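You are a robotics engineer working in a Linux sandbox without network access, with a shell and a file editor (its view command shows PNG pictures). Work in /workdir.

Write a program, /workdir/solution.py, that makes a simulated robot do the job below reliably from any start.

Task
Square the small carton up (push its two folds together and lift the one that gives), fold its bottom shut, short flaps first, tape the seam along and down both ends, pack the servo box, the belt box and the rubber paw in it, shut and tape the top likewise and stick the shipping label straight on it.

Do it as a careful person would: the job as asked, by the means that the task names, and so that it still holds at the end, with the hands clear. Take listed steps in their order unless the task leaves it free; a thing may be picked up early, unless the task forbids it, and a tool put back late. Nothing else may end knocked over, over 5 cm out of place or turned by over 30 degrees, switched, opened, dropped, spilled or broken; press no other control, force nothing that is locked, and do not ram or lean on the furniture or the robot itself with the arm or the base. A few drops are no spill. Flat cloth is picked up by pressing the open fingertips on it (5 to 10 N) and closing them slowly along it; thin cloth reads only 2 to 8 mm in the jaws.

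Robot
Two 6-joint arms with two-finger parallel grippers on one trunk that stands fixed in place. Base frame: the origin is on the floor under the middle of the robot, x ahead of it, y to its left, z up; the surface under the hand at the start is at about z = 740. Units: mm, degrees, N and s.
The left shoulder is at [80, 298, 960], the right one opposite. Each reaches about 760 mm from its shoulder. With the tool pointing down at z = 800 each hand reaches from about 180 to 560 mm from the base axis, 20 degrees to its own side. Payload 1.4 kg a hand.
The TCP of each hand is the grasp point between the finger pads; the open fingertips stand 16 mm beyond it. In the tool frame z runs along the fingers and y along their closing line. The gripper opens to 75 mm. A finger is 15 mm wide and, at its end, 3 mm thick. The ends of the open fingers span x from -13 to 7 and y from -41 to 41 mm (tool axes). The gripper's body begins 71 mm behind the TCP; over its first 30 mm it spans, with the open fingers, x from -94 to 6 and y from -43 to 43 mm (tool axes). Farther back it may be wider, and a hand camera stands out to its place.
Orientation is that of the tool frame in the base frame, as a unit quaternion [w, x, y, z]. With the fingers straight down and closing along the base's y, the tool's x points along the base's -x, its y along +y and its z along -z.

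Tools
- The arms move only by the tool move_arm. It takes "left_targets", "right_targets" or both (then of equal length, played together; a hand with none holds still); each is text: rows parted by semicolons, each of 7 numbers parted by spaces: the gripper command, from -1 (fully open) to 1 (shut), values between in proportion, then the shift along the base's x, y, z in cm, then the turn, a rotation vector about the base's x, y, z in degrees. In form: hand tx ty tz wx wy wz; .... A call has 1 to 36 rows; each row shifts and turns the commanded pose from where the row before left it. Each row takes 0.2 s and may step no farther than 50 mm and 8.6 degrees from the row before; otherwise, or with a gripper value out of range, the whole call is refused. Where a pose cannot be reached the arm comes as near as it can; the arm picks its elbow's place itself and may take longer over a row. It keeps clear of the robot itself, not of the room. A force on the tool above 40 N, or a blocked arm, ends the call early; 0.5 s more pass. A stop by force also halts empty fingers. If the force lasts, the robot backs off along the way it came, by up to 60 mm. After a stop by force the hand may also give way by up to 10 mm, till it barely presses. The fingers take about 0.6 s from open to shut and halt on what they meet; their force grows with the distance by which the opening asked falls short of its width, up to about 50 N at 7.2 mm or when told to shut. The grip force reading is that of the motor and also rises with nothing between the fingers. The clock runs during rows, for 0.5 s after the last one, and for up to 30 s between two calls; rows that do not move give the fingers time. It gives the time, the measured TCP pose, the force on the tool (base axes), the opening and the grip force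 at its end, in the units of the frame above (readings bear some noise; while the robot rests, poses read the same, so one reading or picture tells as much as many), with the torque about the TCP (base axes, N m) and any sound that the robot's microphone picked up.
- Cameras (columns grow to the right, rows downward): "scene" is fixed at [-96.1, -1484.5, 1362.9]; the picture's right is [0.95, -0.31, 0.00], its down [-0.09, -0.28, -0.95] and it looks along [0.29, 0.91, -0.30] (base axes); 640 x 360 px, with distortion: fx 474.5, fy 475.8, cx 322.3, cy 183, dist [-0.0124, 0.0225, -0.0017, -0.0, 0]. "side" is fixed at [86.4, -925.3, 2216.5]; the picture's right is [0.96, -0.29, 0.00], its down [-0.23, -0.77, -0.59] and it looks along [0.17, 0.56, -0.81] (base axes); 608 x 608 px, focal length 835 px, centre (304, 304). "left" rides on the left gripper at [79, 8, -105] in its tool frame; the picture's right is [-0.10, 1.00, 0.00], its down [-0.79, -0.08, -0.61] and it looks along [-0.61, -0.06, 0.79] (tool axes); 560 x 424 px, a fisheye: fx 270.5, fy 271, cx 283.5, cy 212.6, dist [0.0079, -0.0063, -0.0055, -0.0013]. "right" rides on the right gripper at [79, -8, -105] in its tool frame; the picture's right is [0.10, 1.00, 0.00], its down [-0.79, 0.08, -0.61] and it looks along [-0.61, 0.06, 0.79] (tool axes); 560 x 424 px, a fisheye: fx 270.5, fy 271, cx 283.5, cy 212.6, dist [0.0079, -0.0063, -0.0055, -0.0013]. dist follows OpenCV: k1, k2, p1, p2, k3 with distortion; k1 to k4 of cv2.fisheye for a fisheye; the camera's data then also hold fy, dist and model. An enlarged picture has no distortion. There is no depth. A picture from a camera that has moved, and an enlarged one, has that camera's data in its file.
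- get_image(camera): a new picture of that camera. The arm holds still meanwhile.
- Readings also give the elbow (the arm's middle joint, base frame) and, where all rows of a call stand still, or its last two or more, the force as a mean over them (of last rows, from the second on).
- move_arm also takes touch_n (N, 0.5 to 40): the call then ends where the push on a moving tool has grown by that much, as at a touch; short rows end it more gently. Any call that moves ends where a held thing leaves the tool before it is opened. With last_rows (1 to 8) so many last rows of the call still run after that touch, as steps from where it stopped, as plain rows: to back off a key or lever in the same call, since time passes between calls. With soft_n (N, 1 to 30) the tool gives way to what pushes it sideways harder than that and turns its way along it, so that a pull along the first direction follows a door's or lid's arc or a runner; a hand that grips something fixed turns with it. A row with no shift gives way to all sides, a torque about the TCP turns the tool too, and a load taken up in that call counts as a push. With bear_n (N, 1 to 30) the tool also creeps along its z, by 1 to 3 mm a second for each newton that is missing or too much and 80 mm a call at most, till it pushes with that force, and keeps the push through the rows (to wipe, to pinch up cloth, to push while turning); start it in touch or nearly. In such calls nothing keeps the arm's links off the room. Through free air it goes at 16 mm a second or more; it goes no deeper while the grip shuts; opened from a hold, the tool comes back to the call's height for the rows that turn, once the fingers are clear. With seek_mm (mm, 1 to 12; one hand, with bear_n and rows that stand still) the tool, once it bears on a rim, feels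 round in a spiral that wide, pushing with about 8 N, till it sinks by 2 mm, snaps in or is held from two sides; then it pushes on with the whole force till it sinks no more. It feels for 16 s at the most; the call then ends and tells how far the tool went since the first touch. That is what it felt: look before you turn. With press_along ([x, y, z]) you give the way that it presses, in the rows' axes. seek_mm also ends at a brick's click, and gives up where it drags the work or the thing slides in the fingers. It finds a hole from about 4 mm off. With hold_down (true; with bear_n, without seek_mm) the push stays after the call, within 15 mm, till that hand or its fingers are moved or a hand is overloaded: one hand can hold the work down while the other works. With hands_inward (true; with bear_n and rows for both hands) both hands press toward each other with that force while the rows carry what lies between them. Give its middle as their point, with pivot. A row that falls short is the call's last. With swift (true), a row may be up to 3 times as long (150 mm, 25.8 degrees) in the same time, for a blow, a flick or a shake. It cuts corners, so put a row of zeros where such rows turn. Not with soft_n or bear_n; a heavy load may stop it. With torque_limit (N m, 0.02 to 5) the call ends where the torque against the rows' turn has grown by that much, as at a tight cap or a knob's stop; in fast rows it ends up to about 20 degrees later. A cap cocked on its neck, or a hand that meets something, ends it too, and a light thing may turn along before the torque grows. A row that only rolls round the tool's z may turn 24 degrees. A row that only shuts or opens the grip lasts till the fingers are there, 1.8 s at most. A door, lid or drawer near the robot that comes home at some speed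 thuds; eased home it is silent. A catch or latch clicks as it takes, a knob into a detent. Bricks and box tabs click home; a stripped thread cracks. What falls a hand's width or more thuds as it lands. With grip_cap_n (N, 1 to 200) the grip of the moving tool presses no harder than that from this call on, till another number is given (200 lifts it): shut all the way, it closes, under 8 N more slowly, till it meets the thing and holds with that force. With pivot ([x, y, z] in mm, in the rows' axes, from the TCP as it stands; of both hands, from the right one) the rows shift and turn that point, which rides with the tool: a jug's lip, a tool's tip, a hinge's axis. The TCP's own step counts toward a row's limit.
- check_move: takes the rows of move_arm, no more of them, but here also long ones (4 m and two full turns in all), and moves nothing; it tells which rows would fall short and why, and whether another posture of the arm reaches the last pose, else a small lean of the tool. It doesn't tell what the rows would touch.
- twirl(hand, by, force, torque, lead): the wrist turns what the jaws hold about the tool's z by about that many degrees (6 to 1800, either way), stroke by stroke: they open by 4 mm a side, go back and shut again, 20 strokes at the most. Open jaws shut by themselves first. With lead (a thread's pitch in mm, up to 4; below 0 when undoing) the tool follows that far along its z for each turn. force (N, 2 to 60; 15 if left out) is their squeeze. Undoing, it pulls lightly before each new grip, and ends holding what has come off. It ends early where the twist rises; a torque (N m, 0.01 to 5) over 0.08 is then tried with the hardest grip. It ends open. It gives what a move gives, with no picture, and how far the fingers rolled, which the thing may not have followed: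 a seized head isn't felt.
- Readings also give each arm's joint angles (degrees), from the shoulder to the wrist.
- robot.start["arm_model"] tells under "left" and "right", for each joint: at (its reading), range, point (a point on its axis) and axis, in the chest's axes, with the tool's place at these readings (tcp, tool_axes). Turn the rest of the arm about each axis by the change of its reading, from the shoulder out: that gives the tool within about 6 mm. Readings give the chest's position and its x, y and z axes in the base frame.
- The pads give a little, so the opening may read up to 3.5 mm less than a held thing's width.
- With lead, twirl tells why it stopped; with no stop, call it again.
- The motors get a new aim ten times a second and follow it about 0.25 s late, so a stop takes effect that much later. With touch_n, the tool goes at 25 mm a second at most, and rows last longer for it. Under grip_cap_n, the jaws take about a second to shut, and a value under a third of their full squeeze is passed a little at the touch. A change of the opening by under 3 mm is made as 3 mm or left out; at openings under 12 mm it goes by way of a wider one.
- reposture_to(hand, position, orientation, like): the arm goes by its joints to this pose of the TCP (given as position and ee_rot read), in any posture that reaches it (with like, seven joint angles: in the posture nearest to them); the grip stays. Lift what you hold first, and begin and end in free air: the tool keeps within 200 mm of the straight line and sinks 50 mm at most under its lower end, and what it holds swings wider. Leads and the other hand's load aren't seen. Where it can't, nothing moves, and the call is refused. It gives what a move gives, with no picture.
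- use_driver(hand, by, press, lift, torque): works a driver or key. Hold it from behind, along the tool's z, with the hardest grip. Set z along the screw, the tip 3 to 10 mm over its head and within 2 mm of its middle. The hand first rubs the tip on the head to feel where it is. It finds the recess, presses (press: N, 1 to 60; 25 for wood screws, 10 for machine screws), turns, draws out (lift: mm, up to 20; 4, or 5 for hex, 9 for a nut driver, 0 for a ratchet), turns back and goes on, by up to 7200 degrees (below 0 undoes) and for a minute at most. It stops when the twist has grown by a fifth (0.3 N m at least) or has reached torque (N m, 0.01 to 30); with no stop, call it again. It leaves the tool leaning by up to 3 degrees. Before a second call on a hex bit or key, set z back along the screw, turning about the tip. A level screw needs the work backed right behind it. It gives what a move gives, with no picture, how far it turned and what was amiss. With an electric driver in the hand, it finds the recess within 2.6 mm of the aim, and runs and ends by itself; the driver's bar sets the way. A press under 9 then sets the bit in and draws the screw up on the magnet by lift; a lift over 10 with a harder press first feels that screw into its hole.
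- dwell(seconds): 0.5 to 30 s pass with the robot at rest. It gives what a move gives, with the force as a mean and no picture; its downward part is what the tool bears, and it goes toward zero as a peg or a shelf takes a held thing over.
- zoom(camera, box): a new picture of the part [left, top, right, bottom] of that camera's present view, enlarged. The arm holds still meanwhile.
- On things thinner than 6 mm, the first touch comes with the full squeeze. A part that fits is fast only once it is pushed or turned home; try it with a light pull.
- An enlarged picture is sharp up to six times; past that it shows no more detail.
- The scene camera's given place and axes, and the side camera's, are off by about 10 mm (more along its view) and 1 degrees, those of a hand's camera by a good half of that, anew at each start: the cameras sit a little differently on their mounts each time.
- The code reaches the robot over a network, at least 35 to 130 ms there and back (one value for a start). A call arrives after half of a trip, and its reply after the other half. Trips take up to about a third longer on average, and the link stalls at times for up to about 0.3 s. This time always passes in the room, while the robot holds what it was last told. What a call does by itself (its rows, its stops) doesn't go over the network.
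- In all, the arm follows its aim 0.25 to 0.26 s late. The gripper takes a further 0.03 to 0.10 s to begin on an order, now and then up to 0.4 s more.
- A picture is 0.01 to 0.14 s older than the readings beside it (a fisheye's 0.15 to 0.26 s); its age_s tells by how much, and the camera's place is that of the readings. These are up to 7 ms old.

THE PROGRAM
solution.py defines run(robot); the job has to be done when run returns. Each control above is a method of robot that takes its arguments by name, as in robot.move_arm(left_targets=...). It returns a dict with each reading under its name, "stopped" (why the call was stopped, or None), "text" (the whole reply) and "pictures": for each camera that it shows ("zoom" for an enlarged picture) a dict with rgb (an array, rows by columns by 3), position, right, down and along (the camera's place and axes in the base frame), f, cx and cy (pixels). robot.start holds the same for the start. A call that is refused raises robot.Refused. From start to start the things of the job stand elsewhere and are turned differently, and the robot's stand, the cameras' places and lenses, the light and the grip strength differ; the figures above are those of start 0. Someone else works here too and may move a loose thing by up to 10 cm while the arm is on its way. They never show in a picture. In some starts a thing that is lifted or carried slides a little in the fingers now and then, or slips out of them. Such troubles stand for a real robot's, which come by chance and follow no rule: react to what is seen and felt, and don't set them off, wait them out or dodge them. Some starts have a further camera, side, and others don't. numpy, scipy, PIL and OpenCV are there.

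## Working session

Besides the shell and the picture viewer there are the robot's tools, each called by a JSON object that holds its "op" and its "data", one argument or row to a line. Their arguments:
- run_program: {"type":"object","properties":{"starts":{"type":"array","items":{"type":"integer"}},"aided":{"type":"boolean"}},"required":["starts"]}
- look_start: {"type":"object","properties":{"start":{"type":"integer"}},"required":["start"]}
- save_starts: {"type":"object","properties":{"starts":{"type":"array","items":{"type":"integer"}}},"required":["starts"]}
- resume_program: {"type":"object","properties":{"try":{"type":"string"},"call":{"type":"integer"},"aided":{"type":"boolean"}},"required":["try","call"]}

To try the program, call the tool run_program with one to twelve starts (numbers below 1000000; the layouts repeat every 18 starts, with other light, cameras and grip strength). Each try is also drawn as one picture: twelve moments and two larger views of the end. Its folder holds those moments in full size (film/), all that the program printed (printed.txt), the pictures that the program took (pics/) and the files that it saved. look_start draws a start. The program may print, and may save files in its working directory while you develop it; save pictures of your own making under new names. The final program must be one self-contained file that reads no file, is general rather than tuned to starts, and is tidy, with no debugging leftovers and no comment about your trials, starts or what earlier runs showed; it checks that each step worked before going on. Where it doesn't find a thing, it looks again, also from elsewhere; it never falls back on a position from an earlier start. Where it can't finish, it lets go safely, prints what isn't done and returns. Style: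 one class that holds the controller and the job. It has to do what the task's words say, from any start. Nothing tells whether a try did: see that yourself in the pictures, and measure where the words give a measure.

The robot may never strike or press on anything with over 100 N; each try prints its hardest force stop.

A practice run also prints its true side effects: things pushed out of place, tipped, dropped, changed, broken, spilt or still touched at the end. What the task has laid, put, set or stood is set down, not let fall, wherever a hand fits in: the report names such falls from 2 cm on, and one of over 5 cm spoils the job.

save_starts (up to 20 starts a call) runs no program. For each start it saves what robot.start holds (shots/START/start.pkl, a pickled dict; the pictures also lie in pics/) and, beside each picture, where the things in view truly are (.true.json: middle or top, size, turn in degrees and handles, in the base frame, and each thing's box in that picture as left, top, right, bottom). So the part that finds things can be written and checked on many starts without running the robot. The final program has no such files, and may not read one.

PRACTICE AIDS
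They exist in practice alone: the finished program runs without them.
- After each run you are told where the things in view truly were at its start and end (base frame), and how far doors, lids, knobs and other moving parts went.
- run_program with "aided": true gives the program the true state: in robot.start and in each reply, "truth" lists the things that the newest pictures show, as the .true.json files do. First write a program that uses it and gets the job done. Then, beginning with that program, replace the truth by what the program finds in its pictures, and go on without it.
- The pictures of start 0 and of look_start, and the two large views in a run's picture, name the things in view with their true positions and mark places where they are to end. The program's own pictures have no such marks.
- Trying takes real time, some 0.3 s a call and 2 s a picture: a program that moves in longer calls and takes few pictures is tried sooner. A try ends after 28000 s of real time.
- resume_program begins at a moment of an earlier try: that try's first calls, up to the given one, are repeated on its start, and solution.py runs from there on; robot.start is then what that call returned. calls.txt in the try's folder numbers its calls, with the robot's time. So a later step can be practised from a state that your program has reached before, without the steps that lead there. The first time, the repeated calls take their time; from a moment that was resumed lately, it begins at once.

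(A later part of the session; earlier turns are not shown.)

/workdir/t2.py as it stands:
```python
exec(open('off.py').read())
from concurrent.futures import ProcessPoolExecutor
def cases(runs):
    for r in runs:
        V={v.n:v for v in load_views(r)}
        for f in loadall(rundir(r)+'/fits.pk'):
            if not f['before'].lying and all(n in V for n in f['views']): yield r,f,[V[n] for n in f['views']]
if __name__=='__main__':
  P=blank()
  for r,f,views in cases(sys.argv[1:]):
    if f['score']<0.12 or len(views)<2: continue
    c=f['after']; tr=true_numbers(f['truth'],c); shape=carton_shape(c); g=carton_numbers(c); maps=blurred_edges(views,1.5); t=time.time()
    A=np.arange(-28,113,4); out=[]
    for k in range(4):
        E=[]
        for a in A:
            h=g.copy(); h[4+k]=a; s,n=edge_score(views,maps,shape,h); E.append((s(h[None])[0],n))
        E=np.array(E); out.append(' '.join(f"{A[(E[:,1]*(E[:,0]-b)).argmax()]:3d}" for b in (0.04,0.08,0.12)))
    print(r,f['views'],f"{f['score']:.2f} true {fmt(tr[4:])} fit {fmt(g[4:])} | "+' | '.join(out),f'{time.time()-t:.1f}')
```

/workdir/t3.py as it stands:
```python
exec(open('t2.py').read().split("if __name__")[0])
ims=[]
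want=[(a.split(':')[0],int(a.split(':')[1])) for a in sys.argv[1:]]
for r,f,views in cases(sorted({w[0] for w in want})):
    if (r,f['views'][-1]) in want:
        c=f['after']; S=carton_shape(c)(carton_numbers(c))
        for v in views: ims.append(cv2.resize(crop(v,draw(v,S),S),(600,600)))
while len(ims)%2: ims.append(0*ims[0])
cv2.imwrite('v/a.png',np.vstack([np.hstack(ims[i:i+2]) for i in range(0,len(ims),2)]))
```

{"op": "run_program", "data": {
  "starts": [0,5],
  "aided": true
}}

```text
start 0: the program ran to its end; ended at 1755 s after 879 calls; force stops 1, the hardest at 40 N; side effects: none; picture: runs/067_start0/film.png
truly, at the start (base frame, mm): small carton middle [419.0, -71.0, 742.0], turned -84.0 degrees; servo box middle [389.0, 236.0, 764.0], turned 114.0 degrees; small carton inside top [377.0, -75.0, 818.0], turned -84.0 degrees; belt box middle [294.0, 255.0, 761.0], turned 109.0 degrees; rubber paw middle [350.0, 333.0, 764.0], turned -69.0 degrees; shipping label middle [541.0, 209.0, 815.0], turned -98.0 degrees; order board middle [335.0, 271.0, 744.0], turned 111.0 degrees; small carton left bottom flap middle [334.0, -45.0, 748.0], turned to 0.0 degrees (shut 90.0, open 0.0); small carton front bottom flap middle [333.0, -80.0, 742.0], turned to 0.0 degrees (shut 90.0, open 0.0); small carton left wall middle [416.0, -36.0, 748.0], turned to 2.0 degrees (shut 90.0, open 0.0); small carton back bottom flap middle [348.0, -229.0, 751.0], turned to 0.0 degrees (shut 90.0, open 0.0); label feeder middle [567.0, 205.0, 777.0], turned -98.0 degrees; small carton right bottom flap middle [356.0, -264.0, 744.0], turned to -0.0 degrees (shut 90.0, open 0.0); small carton back wall middle [434.0, -221.0, 751.0], turned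 to 178.0 degrees (shut 90.0, open 0.0); small carton left top flap middle [498.0, -28.0, 748.0], turned to 0.0 degrees (shut 90.0, open 0.0); small carton front top flap middle [505.0, -63.0, 742.0], turned to 0.0 degrees (shut 90.0, open 0.0)
truly, at the end (base frame, mm): small carton middle [456.0, -23.0, 790.0], turned -48.0 degrees; small carton inside top [399.0, -74.0, 748.0], turned -48.0 degrees; belt box middle [426.0, -54.0, 760.0], turned -47.0 degrees; shipping label middle [384.0, -96.0, 840.0], turned -137.0 degrees; small carton front top flap middle [427.0, -48.0, 838.0], turned to 90.5 degrees (shut 90.0, open 0.0); small carton left top flap middle [352.0, -20.0, 828.0], turned to 99.0 degrees (shut 90.0, open 0.0); small carton back top flap middle [374.0, -105.0, 838.0], turned to 90.4 degrees (shut 90.0, open 0.0); small carton left wall middle [326.0, 7.0, 790.0], turned to 87.5 degrees (shut 90.0, open 0.0); small carton right top flap middle [449.0, -132.0, 829.0], turned to 97.2 degrees (shut 90.0, open 0.0); small carton back wall middle [346.0, -130.0, 790.0], turned to 92.5 degrees (shut 90.0, open 0.0); small carton left bottom flap middle [353.0, -20.0, 745.0], turned to 89.7 degrees (shut 90.0, open 0.0); small carton front bottom flap middle [427.0, -48.0, 742.0], turned to 90.0 degrees (shut 90.0, open 0.0); small carton right wall middle [475.0, -160.0, 790.0], turned to 87.5 degrees (shut 90.0, open 0.0); small carton back bottom flap middle [374.0, -105.0, 742.0], turned to 90.0 degrees (shut 90.0, open 0.0); small carton right bottom flap middle [449.0, -132.0, 745.0], turned to 89.7 degrees (shut 90.0, open 0.0); label feeder middle [567.0, 205.0, 777.0], turned -98.0 degrees
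truly, parts that move: small carton left bottom flap turns from 90 (shut) to 0 (open) degrees: 0 at the start, 0 to 169.4 on the way, 89.7 at the end; small carton front bottom flap turns from 90 (shut) to 0 (open) degrees: 0 at the start, -20.7 to 90.5 on the way, 90 at the end; small carton left wall turns from 90 (shut) to 0 (open) degrees: 2 at the start, 2 to 135 on the way, 87.5 at the end; small carton back bottom flap turns from 90 (shut) to 0 (open) degrees: 0 at the start, -14.7 to 90.5 on the way, 90 at the end; small carton right bottom flap turns from 90 (shut) to 0 (open) degrees: -0 at the start, -2.3 to 167.3 on the way, 89.7 at the end; small carton back wall turns from 90 (shut) to 0 (open) degrees: 178 at the start, 45 to 178 on the way, 92.5 at the end; small carton left top flap turns from 90 (shut) to 0 (open) degrees: 0 at the start, 0 to 169.1 on the way, 99 at the end; small carton front top flap turns from 90 (shut) to 0 (open) degrees: 0 at the start, -16.5 to 90.5 on the way, 90.5 at the end
a move ended early: stopped in row 1 (right hand): the force on the tool passed its limit at 40 N (the readings are from after the stop); the commanded pose is now the measured one; looking again
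a move ended early: the right hand has lost what it held; looking again
The carton is packed, taped and labelled.

start 5: the program ran to its end; ended at 1565 s after 787 calls; force stops 0; side effects: none; picture: runs/067_start5/film.png
truly, at the start (base frame, mm): servo box middle [340.0, 317.0, 764.0], turned -87.0 degrees; small carton inside top [399.0, -24.0, 818.0], turned -99.0 degrees; belt box middle [422.0, 265.0, 761.0], turned -92.0 degrees; rubber paw middle [342.0, 213.0, 764.0], turned 90.0 degrees; shipping label middle [536.0, 204.0, 815.0], turned -105.0 degrees; small carton front bottom flap middle [355.0, -17.0, 742.0], turned to 0.0 degrees (shut 90.0, open 0.0); small carton left bottom flap middle [365.0, 17.0, 748.0], turned to 0.0 degrees (shut 90.0, open 0.0); small carton back bottom flap middle [330.0, -165.0, 751.0], turned to 0.0 degrees (shut 90.0, open 0.0); small carton right bottom flap middle [328.0, -200.0, 744.0], turned to -0.0 degrees (shut 90.0, open 0.0); order board middle [378.0, 265.0, 744.0], turned -90.0 degrees; small carton left wall middle [446.0, 4.0, 748.0], turned to 2.0 degrees (shut 90.0, open 0.0); small carton back wall middle [416.0, -179.0, 751.0], turned to 178.0 degrees (shut 90.0, open 0.0); small carton right wall middle [410.0, -214.0, 744.0], turned to 2.0 degrees (shut 90.0, open 0.0); small carton front top flap middle [525.0, -45.0, 742.0], turned to 0.0 degrees (shut 90.0, open 0.0); small carton left top flap middle [527.0, -10.0, 748.0], turned to 0.0 degrees (shut 90.0, open 0.0); small carton back top flap middle [501.0, -193.0, 751.0], turned to 0.0 degrees (shut 90.0, open 0.0)
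truly, at the end (base frame, mm): small carton middle [471.0, 7.0, 790.0], turned -38.0 degrees; servo box middle [422.0, -90.0, 762.0], turned -37.0 degrees; small carton inside top [423.0, -53.0, 748.0], turned -38.0 degrees; belt box middle [446.0, -29.0, 760.0], turned -42.0 degrees; rubber paw middle [379.0, -51.0, 764.0], turned -47.0 degrees; shipping label middle [409.0, -75.0, 840.0], turned -126.0 degrees; small carton front top flap middle [447.0, -23.0, 838.0], turned to 90.5 degrees (shut 90.0, open 0.0); small carton left top flap middle [369.0, -8.0, 828.0], turned to 99.4 degrees (shut 90.0, open 0.0); small carton back top flap middle [404.0, -88.0, 838.0], turned to 90.4 degrees (shut 90.0, open 0.0); small carton right top flap middle [483.0, -103.0, 827.0], turned to 101.4 degrees (shut 90.0, open 0.0); small carton left wall middle [338.0, 14.0, 790.0], turned to 87.4 degrees (shut 90.0, open 0.0); small carton back wall middle [381.0, -118.0, 790.0], turned to 92.6 degrees (shut 90.0, open 0.0); small carton left bottom flap middle [369.0, -8.0, 745.0], turned to 89.7 degrees (shut 90.0, open 0.0); small carton right wall middle [513.0, -125.0, 790.0], turned to 87.4 degrees (shut 90.0, open 0.0); small carton front bottom flap middle [447.0, -23.0, 742.0], turned to 90.0 degrees (shut 90.0, open 0.0); small carton back bottom flap middle [404.0, -88.0, 742.0], turned to 90.0 degrees (shut 90.0, open 0.0)
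truly, parts that move: small carton front bottom flap turns from 90 (shut) to 0 (open) degrees: 0 at the start, -19.8 to 90.6 on the way, 90 at the end; small carton left bottom flap turns from 90 (shut) to 0 (open) degrees: 0 at the start, 0 to 168.3 on the way, 89.7 at the end; small carton back bottom flap turns from 90 (shut) to 0 (open) degrees: 0 at the start, -15.2 to 90.5 on the way, 90 at the end; small carton right bottom flap turns from 90 (shut) to 0 (open) degrees: -0 at the start, -2.2 to 170.5 on the way, 89.7 at the end; small carton left wall turns from 90 (shut) to 0 (open) degrees: 2 at the start, 2 to 135 on the way, 87.4 at the end; small carton back wall turns from 90 (shut) to 0 (open) degrees: 178 at the start, 45 to 178 on the way, 92.6 at the end; small carton right wall turns from 90 (shut) to 0 (open) degrees: 2 at the start, 2 to 135 on the way, 87.4 at the end; small carton front top flap turns from 90 (shut) to 0 (open) degrees: 0 at the start, -18.2 to 90.5 on the way, 90.5 at the end
The carton is packed, taped and labelled.
```

```bash
cd /workdir; for r in 0 5; do ls -l --time-style=full-iso runs/067_start$r/state_0.pk runs/067_start$r/state_end.pk | cut -c30-; done; cut -c1-170 runs/067_start0/notes.txt | grep -v " s[0-9]* wall"
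```

```text
37 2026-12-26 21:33:29.658614507 +0000 runs/067_start0/state_0.pk
26 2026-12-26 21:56:06.119485210 +0000 runs/067_start0/state_end.pk
99 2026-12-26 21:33:30.347995405 +0000 runs/067_start5/state_0.pk
14 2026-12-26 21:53:43.991315498 +0000 runs/067_start5/state_end.pk
== 0 survey the table call 0 t 0.0 cpu 0
bench [415. -75.] gun [ 394.6 -520.3   -2.6] carton 421 -142 -84
42   gun True 396 -504 9 ([402.0, -502.0, 769.0], 8.0, 0)
46   carton 0.27 guess 421 -142 -84 2 0 0 0 0 fit 417 -142 -84 2 0 0 0 0 true 427 -147 -84 2 0 -0 0 0 z 742 0.4s
== 1 lay the tape gun ready call 48 t 130.8 cpu 19
50   gun True 396 -503 9 ([402.0, -502.0, 769.0], 8.0, 0)
62   gun True 471 -547 39 ([474.0, -549.0, 769.0], 39.0, 0)
== 2 lay the flat carton out call 63 t 158.4 cpu 19
73   carton 0.28 guess 430 -120 -78 2 0 0 0 0 fit 437 -128 -79 2 0 0 0 0 true 445 -133 -79 2 0 0 0 0 z 742 0.5s
== 3 square the carton up call 74 t 182.4 cpu 20
91   carton 0.28 guess 434 -114 -79 35 0 0 0 0 fit 445 -116 -79 27 -2 1 -3 -2 true 451 -117 -80 29 0 0 -0 0 z 743 0.3s
99   carton 0.31 guess 422 -57 -79 88 0 0 0 0 fit 431 -46 -79 89 -2 -1 -3 0 true 439 -51 -79 89 0 0 -0 0 z 742 0.4s
== 4 stand it on its top call 100 t 235.3 cpu 21
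116   carton 0.29 guess 410 -70 -48 89 -2 -1 -3 0 fit 409 -71 -48 89 -0 -1 -5 1 true 418 -74 -48 89 0 0 0 0 z 742 0.5s
130   carton 0.27 guess 407 -87 -150 89 -0 -1 -5 1 fit 392 -75 -143 81 -1 1 1 0 true 401 -77 -143 82 0 -0 0 1 z 864 2.3s
== 5 turn the carton to shut its bottom call 131 t 295.4 cpu 25
145   carton 0.27 guess 415 -75 -35 81 -1 1 1 0 fit 413 -82 -39 85 0 0 1 0 true 421 -84 -39 84 0 1 0 1 z 864 2.3s
== 6 fold the short flaps of the bottom call 146 t 325.1 cpu 27
179   carton 0.28 guess 413 -82 -39 85 48 0 -5 -5 fit 412 -85 -49 94 50 -0 -7 -2 true 420 -87 -49 93 47 2 -7 -2 z 864 2.4s
199   carton 0.29 guess 412 -85 -49 94 50 48 -7 -2 fit 404 -84 -53 92 49 47 -7 -2 true 412 -87 -53 92 47 47 -7 -2 z 864 2.4s
223   carton 0.30 guess 404 -84 -53 92 98 98 -7 -2 fit 401 -88 -54 90 100 100 -7 -2 true 407 -90 -54 90 99 98 -7 -1 z 864 2.4s
== 7 fold the long flaps of the bottom call 224 t 481.1 cpu 35
240   carton 0.31 guess 415 -75 -41 90 100 100 -7 -2 fit 414 -76 -40 88 99 101 -7 -3 true 421 -77 -40 87 99 98 -7 -1 z 864 2.2s
260   carton 0.33 guess 414 -76 -40 88 99 101 -7 48 fit 410 -80 -40 88 98 99 -1 49 true 419 -83 -40 87 99 98 -3 50 z 864 2.1s
278   carton 0.35 guess 410 -80 -40 88 98 99 48 49 fit 409 -74 -39 87 98 100 51 49 true 417 -78 -39 87 99 98 51 50 z 864 2.1s
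== 8 tape the bottom call 279 t 592.2 cpu 42
290   carton 0.39 guess 409 -74 -39 87 90 90 90 90 fit 407 -71 -38 87 93 94 91 91 true 416 -77 -39 87 99 98 90 90 z 864 1.5s
292   gun True 473 -548 39 ([474.0, -549.0, 769.0], 39.0, 0)
305   in hand [-15.5   0.   23.8] [ 0.  -7.3  0. ] False
352   TROUBLE a move ended early: stopped in row 1 (right hand): the force on the tool passed its limit at 40 N (the readings are from after the stop); the commande ['bri
359   carton 0.30 guess 407 -71 -38 87 93 94 91 91 fit 407 -64 -38 87 97 95 90 99 true 415 -69 -38 87 98 98 90 90 z 864 4.0s
371   carton 0.31 guess 407 -64 -38 87 90 90 90 90 fit 425 -66 -39 85 89 89 91 72 true 431 -68 -39 87 98 98 90 90 z 864 1.5s
373   gun True 479 -551 39 ([479.0, -553.0, 769.0], 39.0, 0)
381   in hand [ 0.5  0.  -6.6] [ 0.  -2.2  0. ] False
430   carton 0.24 guess 425 -66 -39 85 90 90 90 90 fit 424 -55 -37 87 90 90 90 90 true 432 -60 -38 88 98 98 90 90 z 864 0.3s
430   tape seen True
== 9 tip the carton over call 431 t 890.5 cpu 51
448   carton 0.26 guess 415 -75 -43 87 90 90 90 90 fit 413 -74 -44 88 90 90 90 90 true 421 -76 -44 88 98 97 90 90 z 864 0.3s
468   carton 0.29 guess 463 -38 -45 90 0 0 0 0 fit 467 -36 -46 92 0 -1 -4 1 true 475 -39 -46 92 1 -0 1 -0 z 895 0.3s
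== 10 stand it on its bottom call 469 t 965.6 cpu 52
483   carton 0.29 guess 407 -87 -132 92 0 -1 -4 1 fit 400 -88 -133 92 -1 1 2 -0 true 409 -90 -133 92 1 0 1 0 z 790 2.1s
== 11 turn it for packing call 484 t 994.6 cpu 55
496   carton 0.30 guess 385 -50 -133 92 -1 1 2 -0 fit 385 -55 -133 92 -0 1 2 -0 true 393 -58 -133 92 1 0 1 0 z 790 2.1s
== 12 pack the servo box, the belt box and the rubber paw call 497 t 1015.5 cpu 57
500   spot servo box True 382 241 748 -66.0 (62, 44, 32) ([389.0, 236.0, 764.0], 114.0, 0)
504   spot servo box True 381 241 748 -66.0 (62, 44, 32) ([389.0, 236.0, 764.0], 114.0, 0)
519   spot servo box True 351 -47 748 51.0 (62, 44, 32) ([358.0, -52.0, 762.0], -131.0, 5)
523   carton 0.31 guess 385 -55 -133 92 -0 1 2 -0 fit 381 -48 -131 92 -0 1 2 -2 true 391 -52 -132 92 1 0 1 -1 z 790 2.1s
526   spot belt box True 283 258 748 -69.0 (90, 40, 26) ([294.0, 255.0, 761.0], 109.0, 0)
530   spot belt box True 286 260 748 -72.0 (90, 40, 26) ([294.0, 255.0, 761.0], 109.0, 0)
544   spot belt box True 410 -73 748 51.0 (90, 40, 26) ([417.0, -76.0, 760.0], -132.0, 0)
548   carton 0.29 guess 381 -48 -131 92 -0 1 2 -2 fit 382 -48 -131 92 -1 2 2 -1 true 392 -52 -132 92 1 0 1 -0 z 790 2.1s
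551   spot rubber paw True 338 337 748 57.0 (44, 44, 33) ([350.0, 333.0, 764.0], -69.0, 0)
554   spot rubber paw True 342 338 748 -39.0 (44, 44, 33) ([350.0, 333.0, 764.0], -69.0, 0)
569   spot rubber paw True 381 -2 748 -30.0 (44, 44, 33) ([389.0, -6.0, 764.0], 41.0, 11)
573   carton 0.29 guess 382 -48 -131 92 -1 2 2 -1 fit 379 -45 -131 92 -0 1 2 -2 true 388 -49 -131 92 1 0 1 -1 z 790 2.1s
== 13 turn the carton to shut its top call 574 t 1181.5 cpu 65
590   carton 0.26 guess 415 -75 -40 92 -0 1 2 -2 fit 415 -73 -41 93 1 -1 2 -2 true 424 -74 -41 92 1 -0 1 -1 z 790 2.2s
== 14 fold the short flaps of the top call 591 t 1208.8 cpu 67
620   carton 0.29 guess 415 -73 -41 93 48 -1 -5 -5 fit 412 -76 -47 93 53 1 -8 -5 true 420 -79 -47 92 52 2 -8 -4 z 790 2.2s
640   carton 0.31 guess 412 -76 -47 93 53 48 -8 -5 fit 406 -78 -50 93 53 49 -7 -5 true 414 -81 -50 92 52 50 -8 -4 z 790 2.1s
663   carton 0.35 guess 406 -78 -50 93 98 98 -7 -5 fit 404 -78 -50 93 100 99 -7 -5 true 414 -81 -50 92 100 97 -8 -4 z 790 2.1s
== 15 fold the long flaps of the top call 664 t 1348.5 cpu 74
685   carton 0.34 guess 404 -78 -50 93 100 99 -7 48 fit 398 -83 -49 92 100 100 3 48 true 406 -86 -49 92 99 97 2 50 z 790 2.1s
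704   carton 0.32 guess 398 -83 -49 92 100 100 48 48 fit 397 -85 -48 92 100 100 49 49 true 405 -89 -48 92 99 97 50 49 z 790 2.1s
== 16 tape the top call 705 t 1421.7 cpu 79
715   carton 0.38 guess 397 -85 -48 92 90 90 90 90 fit 398 -85 -48 93 91 88 89 90 true 406 -88 -48 92 99 97 90 90 z 790 1.6s
717   gun True 480 -548 39 ([481.0, -549.0, 769.0], 39.0, 0)
726   TROUBLE a move ended early: the right hand has lost what it held ['once']
733   carton 0.36 guess 398 -85 -48 93 91 88 89 90 fit 395 -81 -47 92 92 98 54 53 true 403 -86 -48 92 99 97 53 53 z 790 4.0s
744   carton 0.41 guess 395 -81 -47 92 90 90 90 90 fit 396 -82 -48 92 89 90 91 92 true 404 -86 -48 92 99 97 90 90 z 790 1.5s
746   gun True 472 -571 40 ([473.0, -572.0, 769.0], 39.0, 0)
748   gun True 471 -570 38 ([473.0, -572.0, 769.0], 39.0, 0)
750   gun True 473 -569 40 ([473.0, -572.0, 769.0], 39.0, 0)
759   in hand [ 0.2  0.  -3.1] [ 0.  -3.1  0. ] False
811   carton 0.23 guess 396 -82 -48 92 90 90 90 90 fit 396 -73 -46 92 90 90 90 90 true 404 -78 -47 92 99 97 90 90 z 790 0.3s
811   tape seen True
== 17 put the tape gun back call 812 t 1618.6 cpu 87
815   gun True 475 -569 40 ([480.0, -568.0, 769.0], 39.0, 0)
830   gun True 391 -505 9 ([396.0, -505.0, 769.0], 9.0, 0)
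== 18 stick the label on call 831 t 1655.5 cpu 88
833   spot label True 533 212 815 -7.5 (114, 76, 0) ([541.0, 209.0, 815.0], -98.0, 0)
835   spot label True 533 210 815 -8.0 (114, 76, 0) ([541.0, 209.0, 815.0], -98.0, 0)
876   carton 0.23 guess 396 -73 -46 92 90 90 90 90 fit 401 -63 -41 87 90 90 90 90 true 401 -77 -48 92 99 97 90 90 z 790 3.0s
878   spot label True 376 -92 841 -47.5 (114, 76, 0) ([384.0, -96.0, 840.0], -137.0, 0)
end call 879 t 1755.0 cpu 91
```

View /workdir/runs/067_start0/film.png

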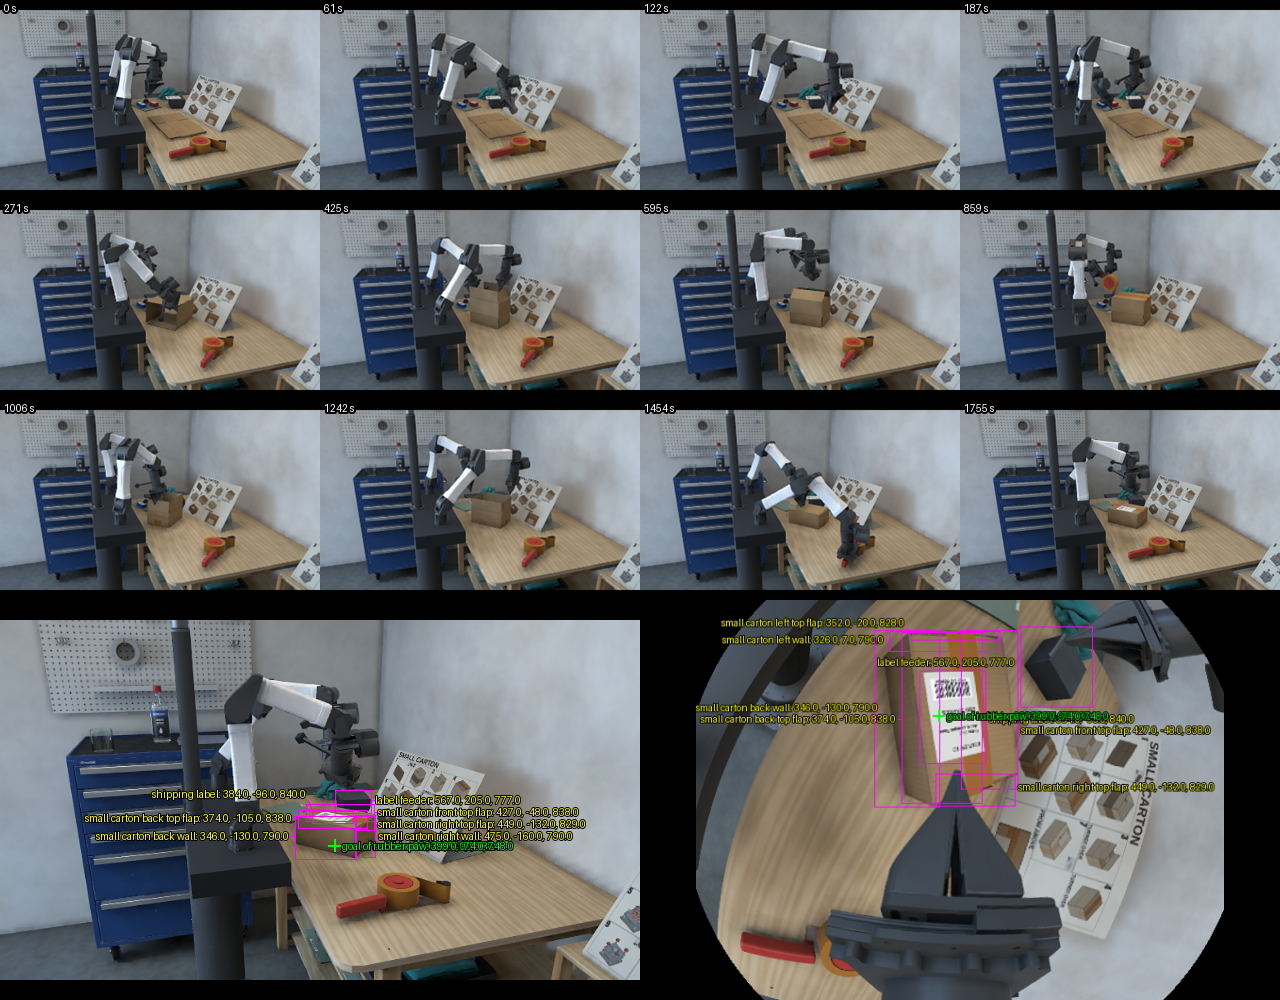

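```bash
cd /workdir && awk '($1>=291 && $1<=308) || ($1>=340 && $1<=357) || ($1>=718 && $1<=729)' runs/067_start0/moves.txt | cut -c1-150; cut -c1-150 runs/067_start5/notes.txt | grep -v " s[0-9]* wall" | grep -v "^==" | awk '{ if ($2=="carton") {if ($3<0.26) print} else print}'; python3 t3.py 067_start0:876 067_start0:811
```

```text
293 take_gun | r at 453 -585 810 miss -2 -1 -6 lag -2 -1 -5 0 1 -0 F -2 2 1 w 61.8 
294 take_gun | r at 449 -584 802 miss 1 -2 2 lag -1 -2 -3 -0 1 -0 F -2 3 0 w 61.8 
295 take_gun | r at 449 -585 803 miss 1 -1 1 lag -0 -3 -2 -0 1 0 F -2 3 0 w 61.8 
296 take_gun | r at 451 -587 805 miss -0 1 -1 lag -1 -2 -3 -0 0 0 F -2 3 1 w 61.8 
297 take_gun | r at 452 -589 765 miss -2 3 -3 lag -2 -0 -5 -0 0 0 F 0 -0 0 w 61.8 
298 take_gun | r at 449 -586 760 miss 1 0 2 lag -1 -0 -3 -0 0 0 F 2 -3 1 w 61.8 
299 take_gun | r at 450 -585 760 miss 0 -1 2 lag -1 -1 -1 -0 0 0 F 0 1 0 w 61.8 
300 take_gun | r at 449 -586 760 miss 1 0 2 lag -0 -1 1 -0 0 0 F -0 1 -0 w 61.8 
302 once | r at 451 -582 873 miss -1 -4 9 lag -0 -1 1 -0 0 0 F 0 0 -5 w 21.8 
306 run_tape | r at 519 -161 886 miss -0 -4 -1 lag -0 -3 -0 -1 -0 -0 F 4 -0 -2 w 21.8 
307 run_tape | r at 508 -157 884 miss 3 -1 1 lag 2 -3 0 -1 -1 -0 F 3 -1 -3 w 21.8 
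308 run_tape | r at 506 -155 885 miss 1 1 1 lag 2 -3 0 -1 -1 -0 F 3 -1 -3 w 21.8 
340 run_tape | r at 318 6 865 miss -4 1 -2 lag 3 -7 0 -1 0 0 F -3 2 -5 w 21.8 snap
341 run_tape | r at 300 17 866 miss -1 3 -0 lag 3 -7 0 -1 0 0 F 0 -2 -5 w 21.8 
342 withdraw | l at 395 33 997 miss 3 2 2 lag 0 0 0 0 0 0 F -3 0 -2 w 0.0 
344 run_tape | r at 296 25 959 miss -3 -1 1 lag 3 -7 0 -1 0 0 F 2 -1 -5 w 21.8 
347 lay_gun | r at 459 -587 800 miss -9 1 -20 lag -7 1 -16 1 2 -0 F -1 -1 -0 w 21.8 
348 lay_gun | r at 458 -587 795 miss -8 0 -15 lag -13 1 -25 0 4 0 F -4 3 3 w 21.8 
349 lay_gun | r at 458 -587 795 miss -8 1 -15 lag -20 2 -25 -0 6 0 F -4 3 5 w 21.8 
350 lay_gun | r at 458 -587 794 miss -7 1 -14 lag -25 3 -25 -0 8 1 F 0 1 4 w 21.8 
351 lay_gun | r at 457 -588 792 miss -7 2 -30 lag -25 3 -25 -0 8 1 F 1 -2 14 w 21.8 
355 withdraw | r at 436 -585 836 miss 1 -5 12 lag 0 0 0 0 0 0 F 0 -0 -1 w 74.4 
718 take_gun | r at 457 -590 812 miss -0 3 -8 lag -0 3 -7 1 0 -0 F 2 -2 -0 w 62.2 
719 take_gun | r at 456 -588 804 miss 1 2 0 lag 0 5 -7 1 0 0 F -4 3 1 w 62.2 
720 take_gun | r at 455 -585 801 miss 2 -1 3 lag 2 4 -4 1 -0 0 F 0 -0 -0 w 62.2 
721 take_gun | r at 456 -586 799 miss 1 -1 5 lag 3 4 -0 1 -1 0 F 2 -2 -0 w 62.2 
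722 take_gun | r at 458 -587 769 miss -1 1 -7 lag 2 5 -6 1 -1 0 F -4 4 2 w 62.2 
723 take_gun | r at 458 -588 765 miss -1 2 -3 lag 1 6 -9 1 -1 0 F -0 -0 1 w 62.2 
724 take_gun | r at 457 -586 762 miss -0 -0 0 lag 1 6 -9 1 -1 0 F 0 -0 1 w 62.2 
726 FAILED a move ended early: the right hand has lost what it held
728 withdraw | l at 351 -36 932 miss 5 -8 18 lag 0 0 0 0 0 0 F 1 0 -2 w 46.2 
bench [425. -70.] gun [ 435.2 -433.1  -19. ] carton 412 -110 -101
42   gun True 436 -420 -12 ([460.0, -416.0, 769.0], -12.0, 0)
50   gun True 431 -420 -13 ([460.0, -416.0, 769.0], -12.0, 0)
62   gun True 321 -521 20 ([347.0, -522.0, 769.0], 21.0, 0)
156   carton 0.25 guess 425 -70 -35 82 2 2 2 4 fit 419 -79 -37 82 0 5 2 0 true 431 -73 -35 83 0 1 0 0 z 864 2.3s
300   gun True 322 -522 20 ([347.0, -522.0, 769.0], 21.0, 0)
310   in hand [-0.2  0.   6.3] [-0.   0.1  0. ] False
363   carton 0.24 guess 423 -77 -36 87 90 90 90 90 fit 423 -77 -36 87 90 90 90 90 true 435 -69 -35 88 99 99 90 90 z 864 0.3s
363   tape seen True
381   carton 0.25 guess 425 -70 -43 87 90 90 90 90 fit 426 -66 -42 86 90 90 90 90 true 436 -60 -42 88 99 99 90 90 z 864 0.3s
436   spot servo box False False ([340.0, 317.0, 764.0], -87.0, 0)
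438   spot servo box False False ([340.0, 317.0, 764.0], -87.0, 0)
440   spot servo box False False ([340.0, 317.0, 764.0], -87.0, 0)
442   spot servo box True 336 308 748 -87.0 (62, 44, 32) ([340.0, 317.0, 764.0], -87.0, 0)
445   spot servo box True 337 306 748 -90.0 (62, 44, 32) ([340.0, 317.0, 764.0], -87.0, 0)
461   spot servo box True 346 -40 748 51.0 (62, 44, 32) ([356.0, -34.0, 762.0], -130.0, 5)
468   spot belt box True 415 254 748 87.0 (90, 40, 26) ([422.0, 265.0, 761.0], -92.0, 0)
472   spot belt box True 417 253 748 87.0 (90, 40, 26) ([422.0, 265.0, 761.0], -92.0, 0)
487   spot belt box True 410 -67 748 45.0 (90, 40, 26) ([420.0, -59.0, 760.0], -135.0, 0)
494   spot rubber paw True 335 204 748 33.0 (44, 44, 33) ([342.0, 213.0, 764.0], 90.0, 0)
499   spot rubber paw True 336 205 748 87.0 (44, 44, 33) ([342.0, 213.0, 764.0], 90.0, 0)
515   spot rubber paw True 389 3 748 78.0 (44, 44, 33) ([399.0, 11.0, 764.0], -140.0, 0)
519   carton 0.25 guess 383 -43 -133 92 2 2 2 2 fit 381 -42 -132 91 2 3 2 1 true 393 -36 -131 92 1 0 1 1 z 790 2.3s
533   carton 0.23 guess 425 -70 -40 91 2 3 2 1 fit 430 -67 -40 90 2 3 -0 2 true 441 -61 -40 93 1 1 1 1 z 790 6.6s
663   gun True 321 -521 19 ([346.0, -521.0, 769.0], 21.0, 0)
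671   in hand [-0.5  0.   8.4] [ 0.  -1.8  0. ] False
722   carton 0.23 guess 416 -68 -41 95 90 90 90 90 fit 413 -62 -39 95 90 90 90 90 true 429 -56 -38 93 100 101 90 90 z 790 0.3s
722   tape seen True
726   gun True 324 -528 20 ([352.0, -525.0, 769.0], 21.0, 0)
741   gun True 434 -422 -13 ([459.0, -419.0, 769.0], -12.0, 0)
744   spot label True 528 192 815 -17.0 (114, 76, 0) ([536.0, 204.0, 815.0], -105.0, 0)
746   spot label True 528 190 815 -17.5 (114, 76, 0) ([536.0, 204.0, 815.0], -105.0, 0)
784   carton 0.25 guess 413 -62 -39 95 90 90 90 90 fit 422 -53 -34 87 90 90 90 90 true 427 -56 -38 93 99 101 90 90 z 790 0.3s
786   spot label True 398 -82 841 -37.0 (114, 76, 0) ([409.0, -75.0, 840.0], -126.0, 0)
end call 787 t 1565.0 cpu 84
```

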